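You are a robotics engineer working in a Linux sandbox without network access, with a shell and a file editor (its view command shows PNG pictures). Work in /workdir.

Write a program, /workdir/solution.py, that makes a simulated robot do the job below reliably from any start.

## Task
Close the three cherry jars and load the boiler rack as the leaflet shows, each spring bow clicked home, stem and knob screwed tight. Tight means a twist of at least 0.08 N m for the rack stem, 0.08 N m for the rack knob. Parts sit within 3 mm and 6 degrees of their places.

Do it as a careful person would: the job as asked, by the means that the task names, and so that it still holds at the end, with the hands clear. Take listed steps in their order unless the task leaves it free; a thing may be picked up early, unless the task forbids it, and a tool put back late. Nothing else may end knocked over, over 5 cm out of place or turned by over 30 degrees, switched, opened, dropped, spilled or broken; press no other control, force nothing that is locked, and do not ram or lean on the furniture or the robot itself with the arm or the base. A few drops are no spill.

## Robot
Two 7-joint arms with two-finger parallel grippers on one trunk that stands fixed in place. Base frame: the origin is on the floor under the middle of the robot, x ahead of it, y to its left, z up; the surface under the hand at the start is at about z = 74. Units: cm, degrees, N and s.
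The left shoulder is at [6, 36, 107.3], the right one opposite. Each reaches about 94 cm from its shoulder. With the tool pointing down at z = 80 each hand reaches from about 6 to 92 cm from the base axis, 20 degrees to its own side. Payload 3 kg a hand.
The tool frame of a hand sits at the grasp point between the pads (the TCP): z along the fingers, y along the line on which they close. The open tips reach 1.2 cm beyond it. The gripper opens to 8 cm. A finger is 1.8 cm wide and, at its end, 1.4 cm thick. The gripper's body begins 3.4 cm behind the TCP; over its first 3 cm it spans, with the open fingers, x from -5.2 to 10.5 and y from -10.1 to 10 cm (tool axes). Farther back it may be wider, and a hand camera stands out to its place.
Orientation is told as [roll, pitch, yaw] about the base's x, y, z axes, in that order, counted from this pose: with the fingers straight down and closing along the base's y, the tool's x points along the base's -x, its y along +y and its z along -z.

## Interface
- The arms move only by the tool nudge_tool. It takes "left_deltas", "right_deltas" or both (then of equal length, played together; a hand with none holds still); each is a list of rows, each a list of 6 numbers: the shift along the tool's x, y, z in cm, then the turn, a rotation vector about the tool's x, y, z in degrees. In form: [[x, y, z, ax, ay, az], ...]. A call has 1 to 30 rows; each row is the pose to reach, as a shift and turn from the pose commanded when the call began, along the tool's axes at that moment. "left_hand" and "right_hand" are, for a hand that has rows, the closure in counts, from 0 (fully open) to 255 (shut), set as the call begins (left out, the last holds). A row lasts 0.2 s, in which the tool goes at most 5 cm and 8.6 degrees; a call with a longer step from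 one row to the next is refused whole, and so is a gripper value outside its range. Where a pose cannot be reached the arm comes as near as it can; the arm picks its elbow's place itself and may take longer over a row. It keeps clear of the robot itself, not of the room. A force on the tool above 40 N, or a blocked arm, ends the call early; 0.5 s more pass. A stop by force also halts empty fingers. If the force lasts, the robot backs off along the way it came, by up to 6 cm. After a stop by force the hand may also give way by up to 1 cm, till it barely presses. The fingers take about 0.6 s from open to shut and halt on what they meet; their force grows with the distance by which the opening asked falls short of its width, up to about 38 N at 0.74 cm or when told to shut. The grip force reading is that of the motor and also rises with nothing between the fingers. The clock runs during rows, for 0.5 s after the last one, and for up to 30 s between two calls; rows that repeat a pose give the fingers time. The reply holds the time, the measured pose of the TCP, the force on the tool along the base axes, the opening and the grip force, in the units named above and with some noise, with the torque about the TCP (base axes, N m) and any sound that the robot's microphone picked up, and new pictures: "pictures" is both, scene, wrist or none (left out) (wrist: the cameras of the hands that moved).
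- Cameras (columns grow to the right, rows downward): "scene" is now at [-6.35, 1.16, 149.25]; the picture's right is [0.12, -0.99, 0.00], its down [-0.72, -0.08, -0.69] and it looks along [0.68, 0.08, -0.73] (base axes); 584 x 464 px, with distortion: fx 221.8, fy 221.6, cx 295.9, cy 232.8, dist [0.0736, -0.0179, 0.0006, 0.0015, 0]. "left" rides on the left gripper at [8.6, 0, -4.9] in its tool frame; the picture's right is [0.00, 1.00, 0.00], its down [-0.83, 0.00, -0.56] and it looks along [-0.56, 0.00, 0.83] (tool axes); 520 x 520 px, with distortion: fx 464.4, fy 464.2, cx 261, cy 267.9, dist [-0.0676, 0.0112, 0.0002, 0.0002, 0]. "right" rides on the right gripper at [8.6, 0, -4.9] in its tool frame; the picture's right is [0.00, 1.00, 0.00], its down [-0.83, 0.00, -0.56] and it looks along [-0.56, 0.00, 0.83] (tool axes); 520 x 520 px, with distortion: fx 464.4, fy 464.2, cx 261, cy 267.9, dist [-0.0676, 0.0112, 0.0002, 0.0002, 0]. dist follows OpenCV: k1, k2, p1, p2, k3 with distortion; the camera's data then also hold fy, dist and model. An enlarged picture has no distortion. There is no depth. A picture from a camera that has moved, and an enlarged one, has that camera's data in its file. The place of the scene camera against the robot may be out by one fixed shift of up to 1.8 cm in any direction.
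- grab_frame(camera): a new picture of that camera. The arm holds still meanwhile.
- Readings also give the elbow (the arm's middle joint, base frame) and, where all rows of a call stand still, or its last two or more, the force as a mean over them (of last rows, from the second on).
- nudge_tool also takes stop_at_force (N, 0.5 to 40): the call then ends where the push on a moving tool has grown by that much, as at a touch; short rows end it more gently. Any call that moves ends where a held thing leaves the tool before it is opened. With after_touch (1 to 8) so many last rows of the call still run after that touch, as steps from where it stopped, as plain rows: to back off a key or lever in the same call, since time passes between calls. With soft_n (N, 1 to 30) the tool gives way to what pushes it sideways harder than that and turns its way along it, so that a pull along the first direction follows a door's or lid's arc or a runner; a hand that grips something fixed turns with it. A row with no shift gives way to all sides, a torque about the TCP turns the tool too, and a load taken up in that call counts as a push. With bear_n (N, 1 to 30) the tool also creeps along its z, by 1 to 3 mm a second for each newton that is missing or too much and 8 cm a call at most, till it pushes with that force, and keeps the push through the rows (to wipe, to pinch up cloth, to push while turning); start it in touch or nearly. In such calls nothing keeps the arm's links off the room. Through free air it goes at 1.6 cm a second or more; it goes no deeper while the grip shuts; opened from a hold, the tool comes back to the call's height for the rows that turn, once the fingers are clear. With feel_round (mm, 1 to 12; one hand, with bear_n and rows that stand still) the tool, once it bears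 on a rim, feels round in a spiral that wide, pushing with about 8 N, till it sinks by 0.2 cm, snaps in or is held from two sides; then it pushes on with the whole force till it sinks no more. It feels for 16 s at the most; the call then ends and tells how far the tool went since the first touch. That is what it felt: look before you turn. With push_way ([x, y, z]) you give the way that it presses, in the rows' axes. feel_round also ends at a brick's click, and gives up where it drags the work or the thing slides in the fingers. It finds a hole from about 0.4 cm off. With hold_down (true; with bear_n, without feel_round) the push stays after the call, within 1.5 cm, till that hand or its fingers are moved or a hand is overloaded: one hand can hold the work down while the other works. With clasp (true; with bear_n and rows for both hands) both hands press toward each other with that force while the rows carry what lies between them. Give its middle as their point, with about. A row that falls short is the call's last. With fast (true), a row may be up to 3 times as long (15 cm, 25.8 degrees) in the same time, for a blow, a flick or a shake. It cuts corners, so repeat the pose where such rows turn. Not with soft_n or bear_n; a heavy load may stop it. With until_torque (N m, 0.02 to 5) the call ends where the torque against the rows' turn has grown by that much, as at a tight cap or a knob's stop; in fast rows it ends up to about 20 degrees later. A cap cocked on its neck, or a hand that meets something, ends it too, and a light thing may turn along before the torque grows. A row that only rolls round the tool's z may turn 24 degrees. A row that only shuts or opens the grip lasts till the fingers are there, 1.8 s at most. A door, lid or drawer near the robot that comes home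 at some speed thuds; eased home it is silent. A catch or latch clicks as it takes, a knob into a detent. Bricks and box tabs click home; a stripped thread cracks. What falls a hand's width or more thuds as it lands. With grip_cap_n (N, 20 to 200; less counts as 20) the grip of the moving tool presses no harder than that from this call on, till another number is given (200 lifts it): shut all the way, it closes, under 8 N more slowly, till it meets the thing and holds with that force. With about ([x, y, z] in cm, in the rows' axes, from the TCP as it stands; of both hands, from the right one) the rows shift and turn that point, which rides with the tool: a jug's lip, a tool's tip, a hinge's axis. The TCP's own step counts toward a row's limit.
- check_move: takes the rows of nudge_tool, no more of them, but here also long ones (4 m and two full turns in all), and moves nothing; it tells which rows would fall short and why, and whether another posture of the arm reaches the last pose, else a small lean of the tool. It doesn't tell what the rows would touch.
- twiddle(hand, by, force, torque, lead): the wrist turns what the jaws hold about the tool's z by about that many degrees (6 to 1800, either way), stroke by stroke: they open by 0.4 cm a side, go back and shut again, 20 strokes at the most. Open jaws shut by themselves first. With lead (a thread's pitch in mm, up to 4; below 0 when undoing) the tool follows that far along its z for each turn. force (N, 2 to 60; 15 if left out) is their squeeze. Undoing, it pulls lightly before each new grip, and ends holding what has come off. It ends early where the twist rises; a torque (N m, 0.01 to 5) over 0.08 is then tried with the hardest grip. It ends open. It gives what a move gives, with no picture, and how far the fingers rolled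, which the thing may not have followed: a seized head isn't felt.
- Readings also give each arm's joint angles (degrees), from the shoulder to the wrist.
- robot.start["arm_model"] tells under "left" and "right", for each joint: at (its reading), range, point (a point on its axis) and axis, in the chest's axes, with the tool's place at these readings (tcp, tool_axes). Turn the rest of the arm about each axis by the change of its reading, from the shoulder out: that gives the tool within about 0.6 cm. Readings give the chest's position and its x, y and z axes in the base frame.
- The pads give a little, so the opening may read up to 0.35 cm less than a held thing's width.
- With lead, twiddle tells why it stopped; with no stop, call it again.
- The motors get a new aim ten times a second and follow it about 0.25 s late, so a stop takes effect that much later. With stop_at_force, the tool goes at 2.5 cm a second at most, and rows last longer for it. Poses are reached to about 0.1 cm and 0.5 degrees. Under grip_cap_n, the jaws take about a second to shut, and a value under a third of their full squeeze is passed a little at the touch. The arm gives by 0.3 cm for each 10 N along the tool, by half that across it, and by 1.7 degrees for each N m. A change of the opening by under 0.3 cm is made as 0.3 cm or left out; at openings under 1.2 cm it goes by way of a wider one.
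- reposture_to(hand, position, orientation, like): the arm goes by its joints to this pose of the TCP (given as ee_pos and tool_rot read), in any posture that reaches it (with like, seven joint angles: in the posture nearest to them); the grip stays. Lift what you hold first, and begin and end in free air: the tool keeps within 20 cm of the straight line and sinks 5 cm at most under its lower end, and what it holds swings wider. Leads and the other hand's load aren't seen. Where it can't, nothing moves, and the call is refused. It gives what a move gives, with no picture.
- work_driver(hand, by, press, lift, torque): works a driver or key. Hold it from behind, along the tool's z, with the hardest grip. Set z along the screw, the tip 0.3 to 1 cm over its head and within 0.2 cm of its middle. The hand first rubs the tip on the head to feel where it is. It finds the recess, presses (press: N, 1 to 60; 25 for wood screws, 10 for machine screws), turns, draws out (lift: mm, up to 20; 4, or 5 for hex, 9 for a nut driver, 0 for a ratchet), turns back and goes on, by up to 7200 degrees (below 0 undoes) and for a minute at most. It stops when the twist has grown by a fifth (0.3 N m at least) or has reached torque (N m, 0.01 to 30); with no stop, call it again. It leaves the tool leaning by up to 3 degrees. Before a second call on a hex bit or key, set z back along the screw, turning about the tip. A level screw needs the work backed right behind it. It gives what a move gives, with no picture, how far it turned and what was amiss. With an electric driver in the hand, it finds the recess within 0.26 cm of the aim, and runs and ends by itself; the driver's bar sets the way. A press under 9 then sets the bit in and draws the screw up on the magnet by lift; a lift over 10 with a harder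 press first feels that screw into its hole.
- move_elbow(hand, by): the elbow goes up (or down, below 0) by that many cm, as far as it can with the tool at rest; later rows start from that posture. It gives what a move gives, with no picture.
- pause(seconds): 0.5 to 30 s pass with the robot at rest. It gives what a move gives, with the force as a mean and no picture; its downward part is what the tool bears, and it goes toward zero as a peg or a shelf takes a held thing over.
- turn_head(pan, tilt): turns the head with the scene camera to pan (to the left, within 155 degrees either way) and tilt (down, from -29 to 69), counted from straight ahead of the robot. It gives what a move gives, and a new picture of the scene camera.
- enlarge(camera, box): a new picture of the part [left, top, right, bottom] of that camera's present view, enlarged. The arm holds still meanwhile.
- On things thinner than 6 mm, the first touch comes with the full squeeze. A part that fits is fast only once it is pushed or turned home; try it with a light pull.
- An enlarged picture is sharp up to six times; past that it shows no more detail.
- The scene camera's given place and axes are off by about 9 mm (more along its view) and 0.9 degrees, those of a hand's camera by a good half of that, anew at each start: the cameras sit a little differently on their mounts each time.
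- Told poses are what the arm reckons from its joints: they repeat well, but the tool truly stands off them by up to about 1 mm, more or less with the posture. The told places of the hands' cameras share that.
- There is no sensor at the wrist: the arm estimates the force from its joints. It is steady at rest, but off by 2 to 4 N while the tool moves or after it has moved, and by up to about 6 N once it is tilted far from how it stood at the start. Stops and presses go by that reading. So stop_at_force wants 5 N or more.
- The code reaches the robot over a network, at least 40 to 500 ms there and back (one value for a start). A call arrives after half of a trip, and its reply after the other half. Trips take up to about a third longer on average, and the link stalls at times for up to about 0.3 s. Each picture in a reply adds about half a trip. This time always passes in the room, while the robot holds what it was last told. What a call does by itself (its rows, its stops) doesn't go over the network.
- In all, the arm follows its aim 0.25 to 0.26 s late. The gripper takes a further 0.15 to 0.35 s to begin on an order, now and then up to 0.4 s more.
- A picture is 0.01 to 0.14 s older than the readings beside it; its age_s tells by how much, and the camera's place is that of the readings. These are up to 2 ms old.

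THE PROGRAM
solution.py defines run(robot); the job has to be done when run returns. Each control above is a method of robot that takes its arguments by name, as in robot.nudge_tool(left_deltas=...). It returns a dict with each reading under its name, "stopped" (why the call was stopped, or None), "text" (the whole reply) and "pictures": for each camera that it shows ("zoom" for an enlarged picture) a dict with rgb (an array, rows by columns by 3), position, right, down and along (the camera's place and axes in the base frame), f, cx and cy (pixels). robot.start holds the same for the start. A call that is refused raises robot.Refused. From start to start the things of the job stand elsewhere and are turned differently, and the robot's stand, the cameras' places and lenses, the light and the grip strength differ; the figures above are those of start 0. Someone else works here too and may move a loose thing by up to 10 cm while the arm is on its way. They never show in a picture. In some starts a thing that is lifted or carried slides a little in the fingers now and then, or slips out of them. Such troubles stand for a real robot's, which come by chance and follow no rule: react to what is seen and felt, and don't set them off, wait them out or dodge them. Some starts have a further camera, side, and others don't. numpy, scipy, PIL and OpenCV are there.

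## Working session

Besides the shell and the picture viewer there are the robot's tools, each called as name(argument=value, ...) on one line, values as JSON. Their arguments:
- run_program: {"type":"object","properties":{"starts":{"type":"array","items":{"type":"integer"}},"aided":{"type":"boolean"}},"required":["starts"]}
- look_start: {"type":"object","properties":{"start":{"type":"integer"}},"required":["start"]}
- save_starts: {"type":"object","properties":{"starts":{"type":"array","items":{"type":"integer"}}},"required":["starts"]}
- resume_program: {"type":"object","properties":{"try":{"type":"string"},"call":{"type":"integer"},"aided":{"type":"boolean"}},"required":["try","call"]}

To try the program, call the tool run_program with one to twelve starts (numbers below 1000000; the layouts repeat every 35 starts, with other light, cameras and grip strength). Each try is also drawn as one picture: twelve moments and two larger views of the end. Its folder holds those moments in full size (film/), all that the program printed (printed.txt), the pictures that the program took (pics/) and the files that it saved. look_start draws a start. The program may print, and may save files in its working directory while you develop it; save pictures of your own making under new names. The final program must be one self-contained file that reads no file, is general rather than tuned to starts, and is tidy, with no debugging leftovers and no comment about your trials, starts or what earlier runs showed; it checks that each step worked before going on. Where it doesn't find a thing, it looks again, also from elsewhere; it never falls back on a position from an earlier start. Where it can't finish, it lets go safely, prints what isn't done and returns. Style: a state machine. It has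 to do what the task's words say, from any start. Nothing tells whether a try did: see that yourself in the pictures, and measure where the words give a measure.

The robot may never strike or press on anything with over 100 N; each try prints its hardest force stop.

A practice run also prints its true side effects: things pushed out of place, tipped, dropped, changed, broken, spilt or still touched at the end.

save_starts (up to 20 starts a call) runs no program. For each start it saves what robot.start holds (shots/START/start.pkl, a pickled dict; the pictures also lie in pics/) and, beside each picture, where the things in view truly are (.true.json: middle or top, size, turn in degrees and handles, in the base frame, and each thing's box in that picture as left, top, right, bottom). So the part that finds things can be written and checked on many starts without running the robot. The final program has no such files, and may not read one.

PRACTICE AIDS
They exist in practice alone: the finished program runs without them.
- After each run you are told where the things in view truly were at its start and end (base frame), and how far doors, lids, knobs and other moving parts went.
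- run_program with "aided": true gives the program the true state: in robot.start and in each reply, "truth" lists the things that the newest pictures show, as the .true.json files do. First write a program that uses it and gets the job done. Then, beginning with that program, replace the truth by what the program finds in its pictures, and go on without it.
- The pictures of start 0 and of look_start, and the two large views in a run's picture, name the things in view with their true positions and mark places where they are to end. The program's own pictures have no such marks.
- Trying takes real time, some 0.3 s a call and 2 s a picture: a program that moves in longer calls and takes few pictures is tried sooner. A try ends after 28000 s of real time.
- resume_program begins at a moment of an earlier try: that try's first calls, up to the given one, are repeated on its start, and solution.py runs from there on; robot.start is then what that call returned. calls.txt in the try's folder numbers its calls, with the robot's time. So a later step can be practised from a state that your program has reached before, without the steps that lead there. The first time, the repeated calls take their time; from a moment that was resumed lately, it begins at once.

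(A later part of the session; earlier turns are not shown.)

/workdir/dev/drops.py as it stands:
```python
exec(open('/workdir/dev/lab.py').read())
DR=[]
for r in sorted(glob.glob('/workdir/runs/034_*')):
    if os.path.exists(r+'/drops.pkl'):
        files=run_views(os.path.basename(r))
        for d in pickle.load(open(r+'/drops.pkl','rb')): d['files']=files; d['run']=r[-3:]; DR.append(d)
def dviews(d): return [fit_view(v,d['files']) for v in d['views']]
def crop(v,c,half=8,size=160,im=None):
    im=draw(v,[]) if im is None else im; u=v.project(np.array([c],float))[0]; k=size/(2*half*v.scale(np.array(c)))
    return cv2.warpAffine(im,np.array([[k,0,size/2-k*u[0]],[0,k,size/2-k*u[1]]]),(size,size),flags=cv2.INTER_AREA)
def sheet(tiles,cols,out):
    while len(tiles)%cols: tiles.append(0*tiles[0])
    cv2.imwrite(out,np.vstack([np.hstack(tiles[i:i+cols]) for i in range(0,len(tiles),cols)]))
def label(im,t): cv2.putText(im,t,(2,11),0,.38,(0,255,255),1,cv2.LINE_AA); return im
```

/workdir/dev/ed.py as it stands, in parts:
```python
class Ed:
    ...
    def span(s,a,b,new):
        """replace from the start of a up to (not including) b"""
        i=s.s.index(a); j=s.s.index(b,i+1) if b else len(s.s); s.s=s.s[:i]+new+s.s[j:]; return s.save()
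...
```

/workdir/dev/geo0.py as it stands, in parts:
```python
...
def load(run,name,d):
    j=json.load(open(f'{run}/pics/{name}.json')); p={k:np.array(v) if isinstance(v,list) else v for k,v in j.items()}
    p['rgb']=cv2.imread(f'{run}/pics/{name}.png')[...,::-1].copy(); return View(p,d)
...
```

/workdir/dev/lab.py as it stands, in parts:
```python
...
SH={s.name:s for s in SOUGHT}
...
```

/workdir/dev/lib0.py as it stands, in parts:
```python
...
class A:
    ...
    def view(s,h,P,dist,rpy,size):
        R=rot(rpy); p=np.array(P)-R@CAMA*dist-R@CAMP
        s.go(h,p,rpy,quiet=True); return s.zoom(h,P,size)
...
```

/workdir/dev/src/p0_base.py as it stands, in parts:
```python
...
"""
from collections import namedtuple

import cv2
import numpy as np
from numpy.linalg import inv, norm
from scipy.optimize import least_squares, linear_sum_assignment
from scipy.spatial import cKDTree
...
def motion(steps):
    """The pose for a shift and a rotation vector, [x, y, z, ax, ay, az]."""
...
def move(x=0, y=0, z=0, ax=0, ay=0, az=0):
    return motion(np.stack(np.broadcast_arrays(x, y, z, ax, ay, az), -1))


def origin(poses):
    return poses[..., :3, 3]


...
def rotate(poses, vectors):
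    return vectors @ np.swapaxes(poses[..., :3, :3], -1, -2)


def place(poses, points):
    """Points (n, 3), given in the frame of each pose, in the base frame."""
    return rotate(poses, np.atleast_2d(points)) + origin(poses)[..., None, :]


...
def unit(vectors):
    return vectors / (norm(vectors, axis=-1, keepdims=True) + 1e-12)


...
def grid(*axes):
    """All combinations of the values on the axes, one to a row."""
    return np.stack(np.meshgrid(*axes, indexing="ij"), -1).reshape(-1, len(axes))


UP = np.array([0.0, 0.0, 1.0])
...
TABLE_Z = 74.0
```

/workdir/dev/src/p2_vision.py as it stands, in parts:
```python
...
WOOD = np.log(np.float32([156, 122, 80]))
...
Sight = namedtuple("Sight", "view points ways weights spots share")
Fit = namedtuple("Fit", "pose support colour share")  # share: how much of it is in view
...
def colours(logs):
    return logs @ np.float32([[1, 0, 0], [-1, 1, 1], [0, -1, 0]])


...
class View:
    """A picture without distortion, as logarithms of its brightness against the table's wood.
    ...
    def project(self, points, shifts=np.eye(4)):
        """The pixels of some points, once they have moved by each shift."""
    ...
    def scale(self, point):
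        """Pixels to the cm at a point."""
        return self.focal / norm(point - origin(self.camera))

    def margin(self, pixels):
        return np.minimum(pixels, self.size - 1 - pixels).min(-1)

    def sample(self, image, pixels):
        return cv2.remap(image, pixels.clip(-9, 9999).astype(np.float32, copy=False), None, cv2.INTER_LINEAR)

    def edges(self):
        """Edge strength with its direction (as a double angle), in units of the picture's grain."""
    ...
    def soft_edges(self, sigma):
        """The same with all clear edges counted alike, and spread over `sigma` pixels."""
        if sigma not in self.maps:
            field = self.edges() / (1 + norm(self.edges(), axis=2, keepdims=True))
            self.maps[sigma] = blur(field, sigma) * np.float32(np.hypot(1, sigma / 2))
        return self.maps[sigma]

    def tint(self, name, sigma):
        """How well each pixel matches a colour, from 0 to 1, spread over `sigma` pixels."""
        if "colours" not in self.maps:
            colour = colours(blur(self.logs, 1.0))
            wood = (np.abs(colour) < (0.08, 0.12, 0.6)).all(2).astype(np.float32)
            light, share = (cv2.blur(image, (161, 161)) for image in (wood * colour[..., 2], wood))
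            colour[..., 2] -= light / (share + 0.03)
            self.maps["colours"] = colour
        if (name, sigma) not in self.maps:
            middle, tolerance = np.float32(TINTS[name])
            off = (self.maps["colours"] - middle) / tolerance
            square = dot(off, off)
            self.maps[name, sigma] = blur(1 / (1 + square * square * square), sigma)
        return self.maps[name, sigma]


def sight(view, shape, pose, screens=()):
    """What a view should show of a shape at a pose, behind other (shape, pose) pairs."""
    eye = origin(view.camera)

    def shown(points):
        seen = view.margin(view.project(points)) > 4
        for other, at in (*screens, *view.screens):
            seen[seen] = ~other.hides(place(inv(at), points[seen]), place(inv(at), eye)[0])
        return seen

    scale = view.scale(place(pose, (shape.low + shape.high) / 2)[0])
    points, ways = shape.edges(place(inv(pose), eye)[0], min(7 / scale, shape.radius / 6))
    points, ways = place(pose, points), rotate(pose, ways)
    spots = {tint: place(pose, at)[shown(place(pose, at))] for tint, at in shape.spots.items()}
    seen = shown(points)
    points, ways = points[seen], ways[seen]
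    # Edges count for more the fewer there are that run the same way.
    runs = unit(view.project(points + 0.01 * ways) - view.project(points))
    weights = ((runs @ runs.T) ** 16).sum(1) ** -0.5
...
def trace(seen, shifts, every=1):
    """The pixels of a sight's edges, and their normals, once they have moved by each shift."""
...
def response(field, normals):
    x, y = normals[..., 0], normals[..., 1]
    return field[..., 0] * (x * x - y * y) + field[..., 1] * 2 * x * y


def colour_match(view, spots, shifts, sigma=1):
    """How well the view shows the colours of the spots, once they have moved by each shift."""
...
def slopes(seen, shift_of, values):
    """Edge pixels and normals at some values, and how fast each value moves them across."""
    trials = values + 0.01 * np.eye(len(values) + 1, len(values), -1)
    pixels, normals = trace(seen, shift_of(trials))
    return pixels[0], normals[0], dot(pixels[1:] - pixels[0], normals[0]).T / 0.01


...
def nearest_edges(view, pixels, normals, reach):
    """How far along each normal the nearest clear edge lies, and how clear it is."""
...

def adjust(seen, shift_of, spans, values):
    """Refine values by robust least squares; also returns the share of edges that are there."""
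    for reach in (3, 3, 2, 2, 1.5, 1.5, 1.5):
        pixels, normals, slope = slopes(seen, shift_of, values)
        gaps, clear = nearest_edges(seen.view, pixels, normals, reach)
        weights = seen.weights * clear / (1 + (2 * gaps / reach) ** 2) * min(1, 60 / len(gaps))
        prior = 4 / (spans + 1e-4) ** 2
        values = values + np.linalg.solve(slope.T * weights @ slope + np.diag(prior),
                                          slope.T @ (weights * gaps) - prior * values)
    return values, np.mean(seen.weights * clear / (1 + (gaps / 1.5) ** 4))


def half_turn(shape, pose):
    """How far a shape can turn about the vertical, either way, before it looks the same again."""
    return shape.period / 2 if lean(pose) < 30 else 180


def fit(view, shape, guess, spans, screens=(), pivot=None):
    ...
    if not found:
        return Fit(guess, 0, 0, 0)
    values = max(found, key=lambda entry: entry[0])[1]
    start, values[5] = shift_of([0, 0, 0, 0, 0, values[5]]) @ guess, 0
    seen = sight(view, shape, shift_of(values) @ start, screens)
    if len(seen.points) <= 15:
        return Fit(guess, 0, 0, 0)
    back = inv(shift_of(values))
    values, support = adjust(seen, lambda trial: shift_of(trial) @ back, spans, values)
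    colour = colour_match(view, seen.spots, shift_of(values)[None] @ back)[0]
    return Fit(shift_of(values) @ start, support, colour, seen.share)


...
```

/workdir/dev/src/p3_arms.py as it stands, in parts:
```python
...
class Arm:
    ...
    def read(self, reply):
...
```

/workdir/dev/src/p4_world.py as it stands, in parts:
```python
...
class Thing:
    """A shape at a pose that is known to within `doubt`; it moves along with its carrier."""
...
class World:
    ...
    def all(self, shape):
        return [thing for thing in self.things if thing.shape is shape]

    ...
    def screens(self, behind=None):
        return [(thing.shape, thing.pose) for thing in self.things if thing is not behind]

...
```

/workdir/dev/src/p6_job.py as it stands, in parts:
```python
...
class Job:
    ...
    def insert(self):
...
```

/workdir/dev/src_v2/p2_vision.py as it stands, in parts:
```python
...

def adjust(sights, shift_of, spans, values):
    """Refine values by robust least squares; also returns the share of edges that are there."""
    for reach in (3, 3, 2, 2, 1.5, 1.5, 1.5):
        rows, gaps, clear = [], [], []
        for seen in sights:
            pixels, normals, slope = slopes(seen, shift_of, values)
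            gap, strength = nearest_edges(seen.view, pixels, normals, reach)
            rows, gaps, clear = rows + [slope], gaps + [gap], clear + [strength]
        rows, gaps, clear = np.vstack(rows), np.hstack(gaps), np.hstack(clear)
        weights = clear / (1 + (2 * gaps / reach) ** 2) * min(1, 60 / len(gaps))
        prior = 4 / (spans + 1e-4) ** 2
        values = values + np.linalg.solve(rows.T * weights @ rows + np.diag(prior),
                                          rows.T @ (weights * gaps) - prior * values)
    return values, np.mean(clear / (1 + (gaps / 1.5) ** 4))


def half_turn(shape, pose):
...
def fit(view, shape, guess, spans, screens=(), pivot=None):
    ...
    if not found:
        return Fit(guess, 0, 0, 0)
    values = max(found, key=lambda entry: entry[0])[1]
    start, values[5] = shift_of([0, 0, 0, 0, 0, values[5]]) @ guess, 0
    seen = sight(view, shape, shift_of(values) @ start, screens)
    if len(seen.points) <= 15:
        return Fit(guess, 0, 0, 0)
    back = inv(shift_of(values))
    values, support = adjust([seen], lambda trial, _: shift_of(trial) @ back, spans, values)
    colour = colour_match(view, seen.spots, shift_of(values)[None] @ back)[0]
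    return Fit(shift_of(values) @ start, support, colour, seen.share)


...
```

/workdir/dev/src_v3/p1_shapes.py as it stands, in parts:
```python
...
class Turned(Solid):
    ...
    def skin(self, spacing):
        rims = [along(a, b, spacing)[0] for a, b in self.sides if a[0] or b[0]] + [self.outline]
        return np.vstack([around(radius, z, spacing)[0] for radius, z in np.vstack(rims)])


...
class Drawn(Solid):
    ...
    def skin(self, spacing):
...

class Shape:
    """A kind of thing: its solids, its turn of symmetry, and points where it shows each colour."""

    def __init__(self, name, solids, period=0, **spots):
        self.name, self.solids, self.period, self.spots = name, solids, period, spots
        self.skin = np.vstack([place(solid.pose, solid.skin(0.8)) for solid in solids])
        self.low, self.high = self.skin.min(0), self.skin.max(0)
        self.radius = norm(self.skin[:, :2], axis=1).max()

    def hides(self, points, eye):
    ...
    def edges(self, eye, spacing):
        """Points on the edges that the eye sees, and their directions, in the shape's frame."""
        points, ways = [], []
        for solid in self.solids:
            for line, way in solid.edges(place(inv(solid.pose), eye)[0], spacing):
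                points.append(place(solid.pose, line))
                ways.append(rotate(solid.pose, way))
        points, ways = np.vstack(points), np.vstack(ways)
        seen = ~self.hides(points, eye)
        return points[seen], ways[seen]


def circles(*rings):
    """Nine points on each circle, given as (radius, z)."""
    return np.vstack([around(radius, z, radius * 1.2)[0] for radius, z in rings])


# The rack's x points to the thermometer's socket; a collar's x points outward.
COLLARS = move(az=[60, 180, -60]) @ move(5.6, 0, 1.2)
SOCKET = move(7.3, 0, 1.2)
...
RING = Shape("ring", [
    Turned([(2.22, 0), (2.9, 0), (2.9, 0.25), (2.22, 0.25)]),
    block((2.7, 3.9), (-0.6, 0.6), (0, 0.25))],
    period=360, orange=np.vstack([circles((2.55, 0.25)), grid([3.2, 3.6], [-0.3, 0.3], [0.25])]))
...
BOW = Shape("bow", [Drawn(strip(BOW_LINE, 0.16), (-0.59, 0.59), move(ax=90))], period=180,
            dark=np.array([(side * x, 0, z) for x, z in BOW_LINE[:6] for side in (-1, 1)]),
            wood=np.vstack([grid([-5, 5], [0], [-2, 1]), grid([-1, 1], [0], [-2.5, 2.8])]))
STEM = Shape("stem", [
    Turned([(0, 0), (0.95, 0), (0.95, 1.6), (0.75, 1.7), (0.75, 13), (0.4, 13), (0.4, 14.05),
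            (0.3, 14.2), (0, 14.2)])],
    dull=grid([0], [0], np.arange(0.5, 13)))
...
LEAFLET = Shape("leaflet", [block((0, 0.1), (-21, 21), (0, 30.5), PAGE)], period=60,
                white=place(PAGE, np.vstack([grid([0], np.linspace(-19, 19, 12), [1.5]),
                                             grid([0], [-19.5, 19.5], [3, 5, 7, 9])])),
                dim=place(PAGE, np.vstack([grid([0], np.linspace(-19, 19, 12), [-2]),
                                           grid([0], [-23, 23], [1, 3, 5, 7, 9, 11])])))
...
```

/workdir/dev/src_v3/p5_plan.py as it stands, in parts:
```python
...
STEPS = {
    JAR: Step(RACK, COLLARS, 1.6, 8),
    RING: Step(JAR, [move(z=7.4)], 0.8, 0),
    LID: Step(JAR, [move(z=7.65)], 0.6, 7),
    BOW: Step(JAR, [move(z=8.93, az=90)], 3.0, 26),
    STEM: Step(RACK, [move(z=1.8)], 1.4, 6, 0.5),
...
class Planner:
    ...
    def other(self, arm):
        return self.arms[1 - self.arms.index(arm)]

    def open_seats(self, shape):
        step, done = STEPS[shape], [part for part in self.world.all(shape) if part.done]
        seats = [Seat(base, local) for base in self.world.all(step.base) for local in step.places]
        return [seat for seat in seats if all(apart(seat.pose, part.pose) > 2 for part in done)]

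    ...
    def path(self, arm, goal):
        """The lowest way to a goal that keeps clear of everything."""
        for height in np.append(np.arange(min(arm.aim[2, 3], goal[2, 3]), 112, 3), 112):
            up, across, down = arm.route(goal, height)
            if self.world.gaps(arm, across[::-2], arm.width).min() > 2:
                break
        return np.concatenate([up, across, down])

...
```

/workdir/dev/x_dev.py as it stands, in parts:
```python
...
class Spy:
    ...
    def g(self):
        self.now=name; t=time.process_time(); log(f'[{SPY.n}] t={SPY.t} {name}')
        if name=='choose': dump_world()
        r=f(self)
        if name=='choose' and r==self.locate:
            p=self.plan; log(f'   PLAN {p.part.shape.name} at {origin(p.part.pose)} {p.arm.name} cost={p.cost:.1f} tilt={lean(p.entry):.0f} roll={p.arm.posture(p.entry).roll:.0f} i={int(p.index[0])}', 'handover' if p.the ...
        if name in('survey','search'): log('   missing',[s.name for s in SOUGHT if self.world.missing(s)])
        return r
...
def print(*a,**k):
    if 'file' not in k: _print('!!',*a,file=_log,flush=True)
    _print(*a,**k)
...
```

View /tmp/a.png

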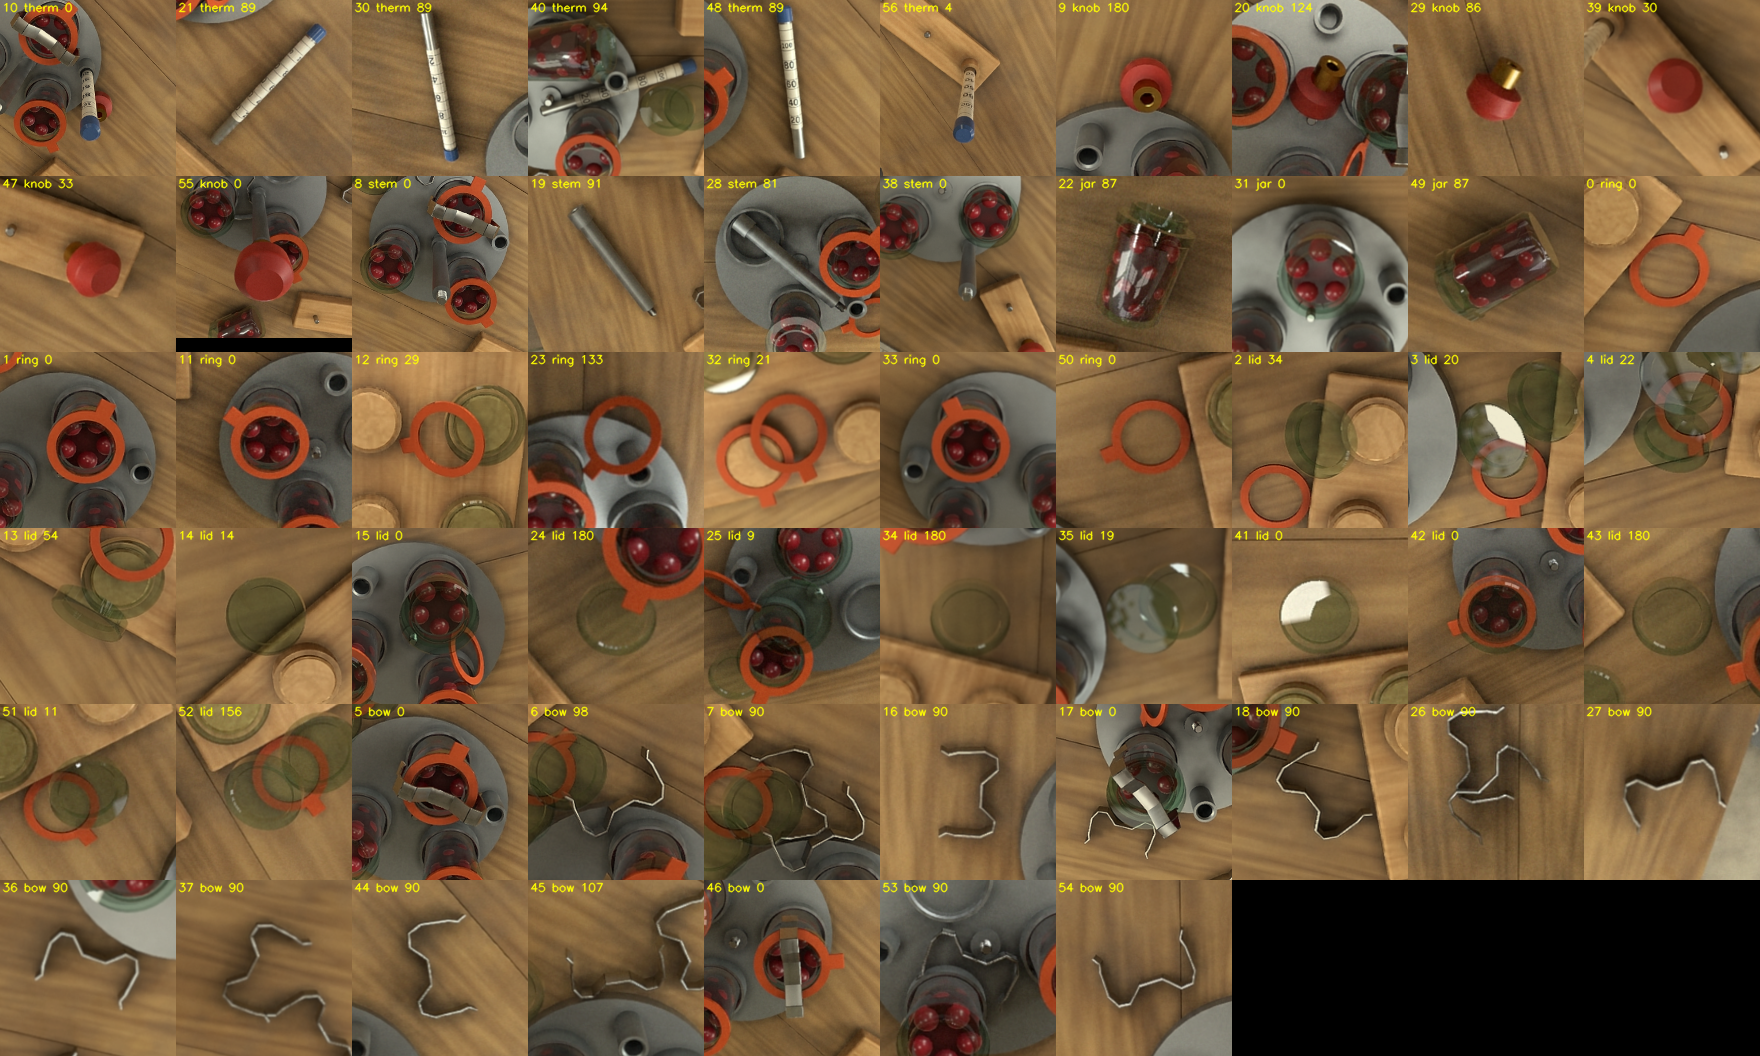

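```bash
cd /workdir
cat > dev/src/p2b_strays.py <<'E'


# ------------------------------------------------------------------------------------------------
# Finding a part that may lie any way up
# ------------------------------------------------------------------------------------------------

def rests(shape, others, middle, reach):
    """Poses about a point in which a part could rest on the table or on other (shape, pose) pairs."""
    cell, count = 0.4, int((reach + 9) / 0.4)
    heights = np.full((2 * count + 1, 2 * count + 1), TABLE_Z, np.float32)
    points = np.vstack([place(pose, other.skin) for other, pose in others])
    cells = np.round((points[:, :2] - middle[:2]) / cell).astype(int) + count
    inside = (np.abs(cells - count) <= count).all(1)
    np.maximum.at(heights, tuple(cells[inside].T), points[inside, 2])
    heights = cv2.morphologyEx(heights, cv2.MORPH_CLOSE, np.ones((3, 3)))

    spots = grid(*[np.arange(-reach, reach + 0.1, 2 * cell)] * 2)
    spots = spots[norm(spots, axis=1) <= reach]
    step, spins = (15, np.arange(0, 180, 15)) if shape is BOW else (9, [0])
    turns = (move(az=np.arange(0, 360, step))[:, None, None] @ move(ax=np.arange(0, 181, step))[:, None]
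             @ move(az=spins) @ move(*-shape.skin.mean(0)))
    stride = [len(heights), 1]
    beneath = (np.round(spots / cell).astype(int) + count) @ stride
    levels = np.reshape([
        (heights.take(beneath + np.round(hull[:, None, :2] / cell).astype(int) @ stride)
         - hull[:, 2:].astype(np.float32)).max(0)
        for hull in place(turns.reshape(-1, 4, 4), shape.hull)], (*turns.shape[:3], -1))
    # A part rests where no small tipping would let it sink any lower.
    stable = levels <= minimum_filter(levels, (1, 3, 3, 1), mode=["nearest"] * 2 + ["wrap"] * 2)
    stable[:, [0, -1], 1:] = False
    *turn, spot = np.nonzero(stable & (levels < TABLE_Z + 20))
    poses = turns[tuple(turn)].astype(np.float32)
    poses[:, :3, 3] += np.column_stack([middle[:2] + spots[spot], levels[stable & (levels < TABLE_Z + 20)]])
    return poses


def likeness(view, shape, poses, blurred):
    """How well a view shows a shape at each of many poses, to within about `blurred` cm."""
    sigma = round(blurred * view.focal / 30, 1)
    eyes = rotate(np.swapaxes(poses, 1, 2), origin(view.camera - poses)[:, None])[:, 0] - shape.skin.mean(0)
    aspects, scores = cKDTree(ASPECTS).query(unit(eyes))[1], np.zeros(len(poses))
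    for aspect in np.unique(aspects):
        seen = Sight(view, *shape.aspect(aspect), None, shape.spots, 1)
        for some in np.array_split(np.flatnonzero(aspects == aspect), np.sum(aspects == aspect) // 9000 + 1):
            pixels, normals = trace(seen, poses[some])
            scores[some] = (response(view.sample(view.soft_edges(sigma), pixels), normals).mean(1)
                            + LAMBDA * colour_match(view, shape.spots, poses[some], sigma / 1.5))
    return scores


LAMBDA = 0.15


def leaders(poses, scores, middle, count, spacing):
    """The best poses, with no two alike to within a spacing."""
    order = np.argsort(-scores)[:60 * count]
    keys = np.column_stack([place(poses[order], middle)[:, 0], 1.5 * poses[order, :3, 2]]) // spacing
    return poses[order[np.sort(np.unique(keys, axis=0, return_index=True)[1])[:count]]]


def fit_all(views, shape, pose, screens):
    """Refine a pose in all its freedoms from several views."""
    pivot = move(*place(pose, shape.skin.mean(0))[0])
    sights = [seen for seen in (sight(view, shape, pose, screens) for view in views)
              if len(seen.points) > 15]
    if not sights:
        return Fit(pose, 0, 0, 0)
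    values, support = adjust(sights, lambda values: pivot @ motion(values) @ inv(pivot),
                             np.array([1, 1, 1, 15, 15, 15.0]), np.zeros(6))
    shift = pivot @ motion(values) @ inv(pivot)
    colour = np.mean([colour_match(seen.view, seen.spots, shift[None]) for seen in sights])
    return Fit(shift @ pose, support, colour, sum(seen.share for seen in sights) / len(views))


def find_stray(views, shape, poses, screens):
    """Fits of a part near any of many poses, by what known things leave unexplained in the views."""
    bare = [view.without(screens, shape) for view in views]
    middle, random = shape.skin.mean(0), np.random.default_rng(0)
    turn = np.degrees(1 / np.abs(shape.skin - middle).max())
    for blurred, count in ((0.4, 400), (0.3, 200), (0.2, 100), (0.14, 50), (0.1, 25), (0.07, 12)):
        scores = sum(likeness(view, shape, poses, blurred) for view in bare)
        best = leaders(poses, scores, middle, count, 1.0)
        steps = random.normal(0, blurred, (count, 12000 // count, 6)) * np.repeat([0.7, turn], 3)
        steps[:, 0] = 0
        steps[:, 1::5, 5] = random.uniform(-180, 180, steps[:, 1::5, 5].shape)
        flips = move(ax=180 * (np.arange(steps.shape[1]) % 7 == 3))
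        poses = best[:, None] @ move(*middle) @ motion(steps[:len(best)]) @ flips @ move(*-middle)
        poses = poses.reshape(-1, 4, 4)
    return [fit_all(bare, shape, pose, screens) for pose in best.astype(float)]
E
python3 - <<'E'
import sys; sys.path.insert(0,'/workdir/dev'); from ed import Ed
import os
e=Ed('/workdir/dev/src/p0_base.py')
e.rep("from scipy.optimize","from scipy.ndimage import minimum_filter\nfrom scipy.optimize")
e.rep("from collections import namedtuple\n","from collections import namedtuple\nfrom functools import cache\n")
e=Ed('/workdir/dev/src/p1_shapes.py')
e.rep('''class Shape:
''','''def spread(points, count):
    """So many of the points, as far from each other as they come."""
    chosen, gaps = [], np.full(len(points), np.inf)
    for _ in range(count):
        chosen.append(gaps.argmax())
        gaps = np.minimum(gaps, norm(points - points[chosen[-1]], axis=1))
    return points[chosen]


# Directions all round, from which a shape may be seen.
ASPECTS = spread(unit(grid(*[np.arange(-9.5, 10)] * 3)), 120)


class Shape:
''')
e.rep('''        self.radius = norm(self.skin[:, :2], axis=1).max()
''','''        self.radius, self.hull = norm(self.skin[:, :2], axis=1).max(), spread(self.skin, 50)
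''')
e.rep('''        return points[seen], ways[seen]


def circles''','''        return points[seen], ways[seen]

    @cache
    def aspect(self, index):
        """A few of the edge points and directions that show from one of the aspects."""
        points, ways = self.edges(self.skin.mean(0) + 30 * ASPECTS[index], 0.3)
        return np.hsplit(spread(np.hstack([points, 0.3 * np.abs(ways), ways / 1000]), 60), 3)[::2] * np.array([1, 1000])[:, None, None]


def circles''')
e=Ed('/workdir/dev/src/p2_vision.py')
e.rep('''    def tint(self, name, sigma):
        """How well each pixel matches a colour, from 0 to 1, spread over `sigma` pixels."""
        if "colours" not in self.maps:''','''    def colours(self):
        """The colours, with their brightness taken against that of the wood nearby."""
        if "colours" not in self.maps:''')
e.rep('''            self.maps["colours"] = colour
        if (name, sigma)''','''            self.maps["colours"] = colour
        return self.maps["colours"]

    def tint(self, name, sigma):
        """How well each pixel matches a colour, from 0 to 1, spread over `sigma` pixels."""
        if (name, sigma)''')
e.rep('''off = (self.maps["colours"] - middle)''','''off = (self.colours() - middle)''')
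e.rep('''        return self.maps[name, sigma]

''','''        return self.maps[name, sigma]

    def without(self, known, sought):
        """This view less the edges of known things, and the colours that they share with a shape."""
        bare = View(self.logs, self.camera, self.focal, self.centre)
        bare.maps = {"edges": self.edges().copy(), "colours": self.colours().copy()}
        bare.screens = self.screens
        for shape, pose in known:
            pixels = self.project(place(pose, shape.skin))
            if self.margin(pixels).max() < 0:
                continue
            seen = sight(self, shape, pose)
            reach = seen.ways * 4 / self.scale(origin(pose))
            lines = np.stack([self.project(seen.points + way) for way in (reach, -reach)], 1)
            cv2.polylines(bare.maps["edges"], lines.round().astype(np.int32), False, 0, 4)
            if shape is LEAFLET or shape.spots.keys() & sought.spots.keys():
                outline = cv2.convexHull(pixels.clip(-9999, 9999).astype(np.int32))
                cv2.fillConvexPoly(bare.maps["colours"], outline, (9, 9, 9))
        return bare

''')
e.span('''def adjust(seen''','''def half_turn''','''def adjust(sights, shift_of, spans, values):
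    """Refine values by robust least squares; also returns the share of edges that are there."""
    def gauge(seen, reach):
        pixels, normals, slope = slopes(seen, shift_of, values)
        return slope, seen.weights, *nearest_edges(seen.view, pixels, normals, reach)

    for reach in (3, 3, 2, 2, 1.5, 1.5, 1.5):
        slope, worth, gaps, clear = map(np.concatenate, zip(*[gauge(seen, reach) for seen in sights]))
        weights = worth * clear / (1 + (2 * gaps / reach) ** 2) * min(1, 60 / len(gaps))
        prior = 4 / (spans + 1e-4) ** 2
        values = values + np.linalg.solve(slope.T * weights @ slope + np.diag(prior),
                                          slope.T @ (weights * gaps) - prior * values)
    return values, np.mean(worth * clear / (1 + (gaps / 1.5) ** 4))


''')
e.rep("values, support = adjust(seen, lambda","values, support = adjust([seen], lambda")
os.rename('/workdir/dev/src/p2b_strays.py','/workdir/dev/src/p2w_strays.py')
E
ls dev/src; python3 -c "
import glob; print(sorted(glob.glob('/workdir/dev/src/p*.py')))"
cat > dev/straytest.py <<'E'
"""python3 dev/straytest.py shapes|ids  -> finds"""
exec(open('/workdir/dev/drops.py').read())
def centre(shape,pose): return place(pose,{RING:[.5,0,.1],BOW:[0,0,-.93]}.get(shape,(shape.low+shape.high)*[0,0,.5]))[0]
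def tilt180(p): return np.degrees(np.arccos(p[2,2].clip(-1,1)))
FOUND=pickle.load(open('/tmp/found.pkl','rb')) if os.path.exists('/tmp/found.pkl') else {}
def setup(i):
    d=DR[i]; W=World([Thing(SH[n],p,db) for n,p,db in d['world']])
    for t,dn in zip(W.things,d['done']): t.done=dn
    if d['shape'] in('knob','thermometer') and any(e['run']==d['run'] and e['shape']=='stem' and e['truth']['centre'][2]<82.5 for e in DR): W.things=[t for t in W.things if t.shape is not STEM]
    for j,p in FOUND.items():
        if j<i and DR[j]['run']==d['run']: W.things.append(Thing(SH[DR[j]['shape']],p,.1))
    return d,W,SH[d['shape']]
def err(i,pose):
    d=DR[i]; sh=SH[d['shape']]; t=d['truth']; a=tilt180(pose); b=t['tilt']
    if sh is RING: a,b=min(a,180-a),min(b,180-b)
    return norm(centre(sh,pose)-t['centre']),a-b
def test(i,nv=3):
    d,W,sh=setup(i); V=dviews(d)[-3:][:nv]; spot=d['views'][-1]['spot']; t0=time.time()
    P=rests(sh,W.screens(),spot,12); t1=time.time()
    S=[s.pose@move(z=STEPS[sh].thread) for s in Planner(W,[]).open_seats(sh)]
    if S: P=np.concatenate([P,np.array(S,np.float32)])
    F=find_stray(V,sh,P,W.screens()); F.sort(key=lambda f:-f.support*min(1,f.share/.5)); f=F[0]; e=err(i,f.pose)
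    good=[k for k,g in enumerate(F) if err(i,g.pose)[0]<.4 and abs(err(i,g.pose)[1])<8]
    alt=next((g for g in F if norm(centre(sh,g.pose)-centre(sh,f.pose))>1.5),None)
    print(f"{i} {sh.name[:5]} t{d['truth']['tilt']} {'OK ' if 0 in good else 'BAD'} e={e[0]:.2f},{e[1]:.0f} sup={f.support:.2f} col={f.colour:.2f} sh={f.share:.2f} alt={alt.support if alt else 0:.2f}"+(f" true@{good[0]} {F[good[0]].support:.2f}" if good and good[0] else '')+f" n={len(P)//1000}k {t1-t0:.0f}+{time.time()-t1:.0f}s",flush=True)
    return f,0 in good,V,W
if __name__=='__main__':
    a=sys.argv[1].split(','); out={}
    for i,d in enumerate(DR):
        if d['shape'] in a or str(i) in a:
            f,ok,V,W=test(i); out[i]=(f,ok)
            if ok: FOUND[i]=f.pose
    pickle.dump(out,open('/tmp/out_%s.pkl'%a[0],'wb'))
    old=pickle.load(open('/tmp/found.pkl','rb')) if os.path.exists('/tmp/found.pkl') else {}
    pickle.dump({**old,**FOUND},open('/tmp/found.pkl','wb'))
E
export OMP_NUM_THREADS=1; (python3 dev/straytest.py ring,jar,knob,stem,thermometer > /tmp/o1 2>&1 & python3 dev/straytest.py lid,bow > /tmp/o2 2>&1; wait); cat /tmp/o1 /tmp/o2
```

```text
p0_base.py
p1_shapes.py
p2_vision.py
p2w_strays.py
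p3_arms.py
p4_world.py
p5_plan.py
p6_job.py
['/workdir/dev/src/p0_base.py', '/workdir/dev/src/p1_shapes.py', '/workdir/dev/src/p2_vision.py', '/workdir/dev/src/p2w_strays.py', '/workdir/dev/src/p3_arms.py', '/workdir/dev/src/p4_world.py', '/workdir/dev/src/p5_plan.py', '/workdir/dev/src/p6_job.py']
0 ring t0 OK  e=0.09,1 sup=0.78 col=0.99 sh=0.97 alt=0.00 n=73k 0+4s
1 ring t0 BAD e=8.49,82 sup=0.45 col=0.07 sh=1.00 alt=0.45 n=79k 0+4s
8 stem t0 OK  e=0.13,0 sup=0.33 col=0.87 sh=1.00 alt=0.00 n=70k 0+5s
9 knob t180 OK  e=0.11,-0 sup=0.84 col=0.42 sh=1.00 alt=0.00 n=102k 0+4s
10 therm t0 BAD e=13.39,90 sup=0.33 col=0.00 sh=1.00 alt=0.31 n=65k 0+5s
11 ring t0 BAD e=12.01,78 sup=0.30 col=0.02 sh=1.00 alt=0.00 n=80k 0+4s
12 ring t29 OK  e=0.09,1 sup=0.69 col=0.92 sh=1.00 alt=0.00 n=76k 0+4s
19 stem t91 BAD e=0.49,-1 sup=0.42 col=0.98 sh=1.00 alt=0.00 true@3 0.41 n=32k 0+3s
20 knob t124 OK  e=0.08,0 sup=0.47 col=0.69 sh=0.98 alt=0.00 n=126k 0+5s
21 therm t89 OK  e=0.08,1 sup=0.63 col=0.26 sh=1.00 alt=0.00 n=47k 0+4s
22 jar t87 OK  e=0.12,-2 sup=0.50 col=0.23 sh=1.00 alt=0.00 n=95k 0+5s
23 ring t133 OK  e=0.03,1 sup=0.65 col=0.50 sh=0.93 alt=0.00 n=73k 0+4s
28 stem t81 OK  e=0.13,0 sup=0.50 col=0.32 sh=1.00 alt=0.26 n=71k 0+4s
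29 knob t86 OK  e=0.13,-1 sup=0.74 col=0.53 sh=1.00 alt=0.00 n=84k 0+4s
30 therm t89 OK  e=0.21,1 sup=0.67 col=0.33 sh=1.00 alt=0.00 n=46k 0+4s
31 jar t0 BAD e=0.64,12 sup=0.44 col=0.47 sh=0.98 alt=0.00 true@4 0.42 n=137k 0+5s
32 ring t21 OK  e=0.12,1 sup=0.69 col=0.62 sh=0.99 alt=0.00 n=74k 0+4s
33 ring t0 OK  e=0.17,5 sup=0.24 col=0.96 sh=1.00 alt=0.00 n=79k 0+4s
38 stem t0 OK  e=0.09,0 sup=0.43 col=0.83 sh=0.94 alt=0.00 n=62k 0+4s
39 knob t30 OK  e=0.09,-1 sup=0.74 col=0.58 sh=1.00 alt=0.00 n=108k 0+4s
40 therm t94 OK  e=0.25,-3 sup=0.54 col=0.22 sh=0.82 alt=0.00 n=69k 0+5s
47 knob t33 OK  e=0.11,-1 sup=0.73 col=0.65 sh=1.00 alt=0.00 n=102k 0+4s
48 therm t89 OK  e=0.09,0 sup=0.64 col=0.48 sh=1.00 alt=0.00 n=52k 0+4s
49 jar t87 OK  e=0.24,1 sup=0.55 col=0.29 sh=1.00 alt=0.00 n=95k 0+5s
50 ring t0 OK  e=0.07,2 sup=0.76 col=0.99 sh=1.00 alt=0.00 n=67k 0+4s
55 knob t0 OK  e=0.15,1 sup=0.60 col=0.57 sh=1.00 alt=0.00 n=137k 0+5s
56 therm t4 BAD e=9.28,116 sup=0.34 col=0.00 sh=0.98 alt=0.27 n=44k 0+5s
2 lid t34 BAD e=7.04,-28 sup=0.71 col=0.01 sh=0.98 alt=0.00 n=87k 0+4s
3 lid t20 BAD e=3.68,-17 sup=0.67 col=0.13 sh=0.98 alt=0.00 n=88k 0+4s
4 lid t22 BAD e=2.92,-19 sup=0.59 col=0.33 sh=1.00 alt=0.00 n=92k 0+4s
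5 bow t0 OK  e=0.13,0 sup=0.47 col=0.02 sh=1.00 alt=0.30 n=60k 1+6s
6 bow t98 OK  e=0.13,-0 sup=0.69 col=0.20 sh=1.00 alt=0.00 n=56k 1+5s
7 bow t90 OK  e=0.10,-7 sup=0.65 col=0.14 sh=0.98 alt=0.00 n=57k 1+5s
13 lid t54 BAD e=6.52,-14 sup=0.52 col=0.00 sh=0.98 alt=0.00 n=86k 0+4s
14 lid t14 BAD e=0.22,153 sup=0.57 col=0.79 sh=0.95 alt=0.00 n=75k 0+4s
15 lid t0 BAD e=9.79,178 sup=0.43 col=0.01 sh=1.00 alt=0.37 n=102k 0+5s
16 bow t90 OK  e=0.05,-0 sup=0.74 col=0.50 sh=1.00 alt=0.00 n=52k 0+5s
17 bow t0 BAD e=7.43,85 sup=0.28 col=0.04 sh=0.97 alt=0.27 n=64k 0+6s
18 bow t90 OK  e=0.11,-3 sup=0.67 col=0.45 sh=1.00 alt=0.00 n=58k 0+5s
24 lid t180 BAD e=10.88,-53 sup=0.50 col=0.01 sh=0.90 alt=0.00 n=85k 0+5s
25 lid t9 BAD e=15.17,167 sup=0.54 col=0.26 sh=0.91 alt=0.50 n=104k 0+5s
26 bow t90 OK  e=0.11,1 sup=0.64 col=0.17 sh=1.00 alt=0.00 n=56k 0+5s
27 bow t90 BAD e=0.36,-11 sup=0.68 col=0.35 sh=1.00 alt=0.00 true@6 0.62 n=53k 0+5s
34 lid t180 BAD e=0.13,-9 sup=0.51 col=0.21 sh=1.00 alt=0.00 true@1 0.51 n=96k 0+4s
35 lid t19 BAD e=2.78,154 sup=0.49 col=0.54 sh=1.00 alt=0.41 n=91k 0+4s
36 bow t90 BAD e=0.54,18 sup=0.62 col=0.25 sh=1.00 alt=0.00 n=56k 0+5s
37 bow t90 BAD e=0.35,-15 sup=0.62 col=0.43 sh=1.00 alt=0.00 true@2 0.59 n=53k 0+4s
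41 lid t0 BAD e=0.08,9 sup=0.60 col=0.88 sh=1.00 alt=0.00 n=82k 0+4s
42 lid t0 BAD e=13.86,63 sup=0.26 col=0.09 sh=0.94 alt=0.24 n=100k 0+5s
43 lid t180 BAD e=9.59,-1 sup=0.53 col=0.97 sh=1.00 alt=0.00 n=90k 0+4s
44 bow t90 OK  e=0.12,0 sup=0.73 col=0.44 sh=1.00 alt=0.00 n=58k 0+5s
45 bow t107 OK  e=0.17,1 sup=0.58 col=0.26 sh=1.00 alt=0.00 n=58k 1+5s
46 bow t0 OK  e=0.05,1 sup=0.36 col=0.03 sh=0.95 alt=0.00 n=65k 1+6s
51 lid t11 BAD e=2.88,-5 sup=0.68 col=0.41 sh=0.97 alt=0.00 n=87k 0+4s
52 lid t156 BAD e=2.89,14 sup=0.61 col=0.65 sh=0.99 alt=0.00 n=73k 0+4s
53 bow t90 OK  e=0.11,1 sup=0.53 col=0.00 sh=0.84 alt=0.00 n=65k 0+5s
54 bow t90 OK  e=0.29,2 sup=0.71 col=0.30 sh=1.00 alt=0.00 n=57k 0+5s
```

```bash
cd /workdir; python3 - <<'E'
import sys; sys.path.insert(0,'/workdir/dev'); from ed import Ed
e=Ed('p2w')
e.rep("LAMBDA = 0.15","LAMBDA = 0.25")
e.span('''def fit_all(''','''def find_stray''','''def fit_all(views, shape, pose, screens, tilt):
    """Refine a pose, tipping it by up to about `tilt`, from several views."""
    pivot = move(*place(pose, shape.skin.mean(0))[0])
    sights = [seen for seen in (sight(view, shape, pose, screens) for view in views)
              if len(seen.points) > 15]
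    if not sights:
        return Fit(pose, 0, 0, 0)
    values, support = adjust(sights, lambda values: pivot @ motion(values) @ inv(pivot),
                             np.array([1, 1, 1, tilt, tilt, 15.0]), np.zeros(6))
    shift = pivot @ motion(values) @ inv(pivot)
    colour = np.mean([colour_match(seen.view, seen.spots, shift[None]) for seen in sights])
    return Fit(shift @ pose, support, colour, sum(seen.share for seen in sights) / len(views))


def levelled(poses, middle):
    """The poses, tipped about a point of theirs until the axis that is most upright is quite so."""
    axes = np.take_along_axis(poses, np.abs(poses[:, 2:3, :3]).argmax(2)[:, None], 2)[:, :3, 0]
    axes *= np.sign(axes[:, 2:])
    turns = unit(np.cross(axes, UP)) * np.degrees(np.arccos(axes[:, 2:].clip(-1, 1)))
    pivots = move(*place(poses, middle)[:, 0].T)
    return pivots @ move(0, 0, 0, *turns.T) @ inv(pivots) @ poses


''')
e.span('''def find_stray''',None,'''def find_stray(views, shape, poses, screens):
    """Fits of a part near any of many poses, by what known things leave unexplained in the views."""
    bare = [view.without(screens, shape) for view in views]
    middle, random = shape.skin.mean(0), np.random.default_rng(0)
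    turn = np.degrees(1 / np.abs(shape.skin - middle).max())
    for blurred, count in ((0.4, 400), (0.3, 200), (0.2, 100), (0.14, 50), (0.1, 25), (0.07, 8)):
        scores = np.mean([likeness(view, shape, poses, blurred) for view in bare], axis=0)
        sunk = TABLE_Z - (poses[:, 2, :3] @ shape.hull.T).min(1) - poses[:, 2, 3]
        best = leaders(poses, scores - 0.1 * (sunk - blurred).clip(0), middle, count, 1.0)
        steps = random.normal(0, blurred, (len(best), 12000 // count, 6)) * np.repeat([0.7, turn], 3)
        steps[:, 0] = 0
        steps[:, 1::5, 5] = random.uniform(-180, 180, steps[:, 1::5, 5].shape)
        flips = move(ax=180 * (np.arange(steps.shape[1]) % 7 == 3))
        poses = (best[:, None] @ move(*middle) @ motion(steps) @ flips @ move(*-middle)).reshape(-1, 4, 4)
    free = [fit_all(bare, shape, pose, screens, 15) for pose in best]
    level = [fit_all(bare, shape, pose, screens, 0)
             for pose in levelled(np.array([found.pose for found in free]), middle)]
    return [found._replace(support=found.support * 0.92) for found in free] + level
''')
e=Ed('/workdir/dev/straytest.py')
e.rep("    F=find_stray(","    if REF: P=P[norm(place(P,sh.skin.mean(0))[:,0,:2]-d['truth']['centre'][:2],axis=1)<1.3]\n    F=find_stray(")
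e.rep("key=lambda f:-f.support*min(1,f.share/.5)","key=lambda f:-(f.support+.4*f.colour)*min(1,f.share/.5)+(9*(err(i,f.pose)[0]>.6) if REF else 0)")
e.rep("def test(","REF='ref' in sys.argv\ndef test(").rep("if ok: FOUND[i]=f.pose","if REF and err(i,f.pose)[0]<.7: FOUND[i]=f.pose")
e.rep("t{d['truth']['tilt']} {'OK '","t{d['truth']['tilt']} {'ok'").rep("""+f" n={len(P)//1000}k {t1-t0:.0f}+{time.time()-t1:.0f}s",flush=True)""",",flush=True)").rep(" sh={f.share:.2f}","").rep("sup=","s").rep("col=","c").rep("e={e[0]","e{e[0]")
E
export OMP_NUM_THREADS=1; (python3 dev/straytest.py ring,jar,knob,stem,thermometer ref > /tmp/o1 2>&1 & python3 dev/straytest.py lid,bow ref > /tmp/o2 2>&1; wait); cat /tmp/o1 /tmp/o2 | grep BAD; echo;  (python3 dev/straytest.py ring,jar,knob,stem,thermometer > /tmp/o1 2>&1 & python3 dev/straytest.py lid,bow > /tmp/o2 2>&1; wait); cat /tmp/o1 /tmp/o2 | sort -k2,2 -s | sed 's/ alt=0.00//; s/0\././g' | paste -sd';'
```

```text
19 stem t91 BAD e0.49,-1 s0.42 c0.98 alt=0.00
20 knob t124 BAD e4.48,9 s0.17 c0.19 alt=0.18
31 jar t0 BAD e0.44,9 s0.38 c0.57 alt=0.00 true@4 0.37
3 lid t20 BAD e0.56,146 s0.37 c0.44 alt=0.00
14 lid t14 BAD e0.13,-14 s0.48 c0.42 alt=0.25
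15 lid t0 BAD e0.28,180 s0.36 c0.02 alt=0.00
25 lid t9 BAD e0.18,-9 s0.28 c0.00 alt=0.00 true@1 0.26
35 lid t19 BAD e0.23,143 s0.38 c0.29 alt=0.00
42 lid t0 BAD e0.52,161 s0.29 c0.00 alt=0.00 true@10 0.25
51 lid t11 BAD e0.16,158 s0.43 c0.54 alt=0.00
52 lid t156 BAD e0.15,24 s0.41 c0.45 alt=0.00 true@2 0.40

5 bow t0 ok e.12,0 s.40 c.02;6 bow t98 ok e.15,-1 s.60 c.21;7 bow t90 ok e.08,0 s.60 c.18;16 bow t90 ok e.06,-0 s.74 c.49;17 bow t0 BAD e8.38,84 s.32 c.03 alt=.24;18 bow t90 ok e.12,-0 s.69 c.49;26 bow t90 ok e.09,1 s.58 c.17;27 bow t90 ok e.05,0 s.70 c.33;36 bow t90 ok e.13,-0 s.67 c.40;37 bow t90 ok e.25,0 s.58 c.37;44 bow t90 ok e.14,-0 s.74 c.43;45 bow t107 ok e.18,-1 s.57 c.27;46 bow t0 ok e.05,0 s.34 c.03;53 bow t90 ok e.09,0 s.53 c.00;54 bow t90 ok e.18,-0 s.74 c.48;22 jar t87 ok e.11,3 s.48 c.24;31 jar t0 ok e.39,7 s.37 c.58;49 jar t87 ok e.26,3 s.54 c.29;9 knob t180 ok e.11,0 s.84 c.42;20 knob t124 ok e.09,0 s.42 c.68;29 knob t86 ok e.12,-1 s.68 c.52;39 knob t30 ok e.09,-1 s.69 c.58;47 knob t33 ok e.11,-1 s.66 c.65;55 knob t0 ok e.16,0 s.59 c.57;2 lid t34 ok e.11,-0 s.48 c.59;3 lid t20 BAD e.50,147 s.38 c.43;4 lid t22 ok e.08,1 s.44 c.30;13 lid t54 ok e.11,0 s.48 c.43;14 lid t14 BAD e.13,-14 s.48 c.41 alt=.24;15 lid t0 BAD e8.76,111 s.36 c.00;24 lid t180 ok e.03,0 s.52 c.28;25 lid t9 BAD e4.29,158 s.34 c.00 alt=.27;34 lid t180 ok e.13,0 s.49 c.22;35 lid t19 BAD e.28,146 s.36 c.28;41 lid t0 ok e.06,0 s.57 c.87;42 lid t0 BAD e14.04,94 s.22 c.01 alt=.21;43 lid t180 ok e.01,0 s.59 c.27;51 lid t11 BAD e.42,169 s.43 c.54;52 lid t156 BAD e.19,24 s.42 c.45 true@5 .42;0 ring t0 ok e.08,0 s.78 c.99;1 ring t0 ok e.17,0 s.21 c.99;11 ring t0 ok e.20,0 s.24 c.99 alt=.24;12 ring t29 ok e.10,1 s.64 c.92;23 ring t133 ok e.03,1 s.60 c.50;32 ring t21 ok e.08,1 s.63 c.63;33 ring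 t0 ok e.16,0 s.23 c.99;50 ring t0 ok e.08,0 s.75 c.99;8 stem t0 ok e.13,0 s.31 c.87;19 stem t91 BAD e.49,-1 s.42 c.98;28 stem t81 BAD e3.28,66 s.19 c.77;38 stem t0 ok e.09,0 s.39 c.83;10 therm t0 ok e.14,0 s.58 c.26;21 therm t89 ok e.08,1 s.62 c.26;30 therm t89 ok e.21,1 s.67 c.33;40 therm t94 ok e.32,-4 s.50 c.21;48 therm t89 ok e.12,1 s.63 c.47;56 therm t4 BAD e9.78,113 s.26 c.01 alt=.27
```

```bash
cd /workdir; python3 - <<'E'
__name__='x'
exec(open('/workdir/dev/straytest.py').read())
O=pickle.load(open('/tmp/out_lid.pkl','rb')); tiles=[]
for i in (41,43,14,51,35,42,25):
    d=DR[i]; V=dviews(d)[-3:]; c=np.array(d['truth']['centre'])
    for v in V:
        im=(np.exp(v.logs+WOOD)-10).clip(0,255)[...,::-1]; t=crop(v,c,4.2,250,im=im); m=np.median(t); tiles.append(label(((t-m)*1.8+128).clip(0,255).astype(np.uint8),f"{i} t{d['truth']['tilt']}"))
sheet(tiles,7,'/tmp/a.png')
E
```

```text
(no output)
```

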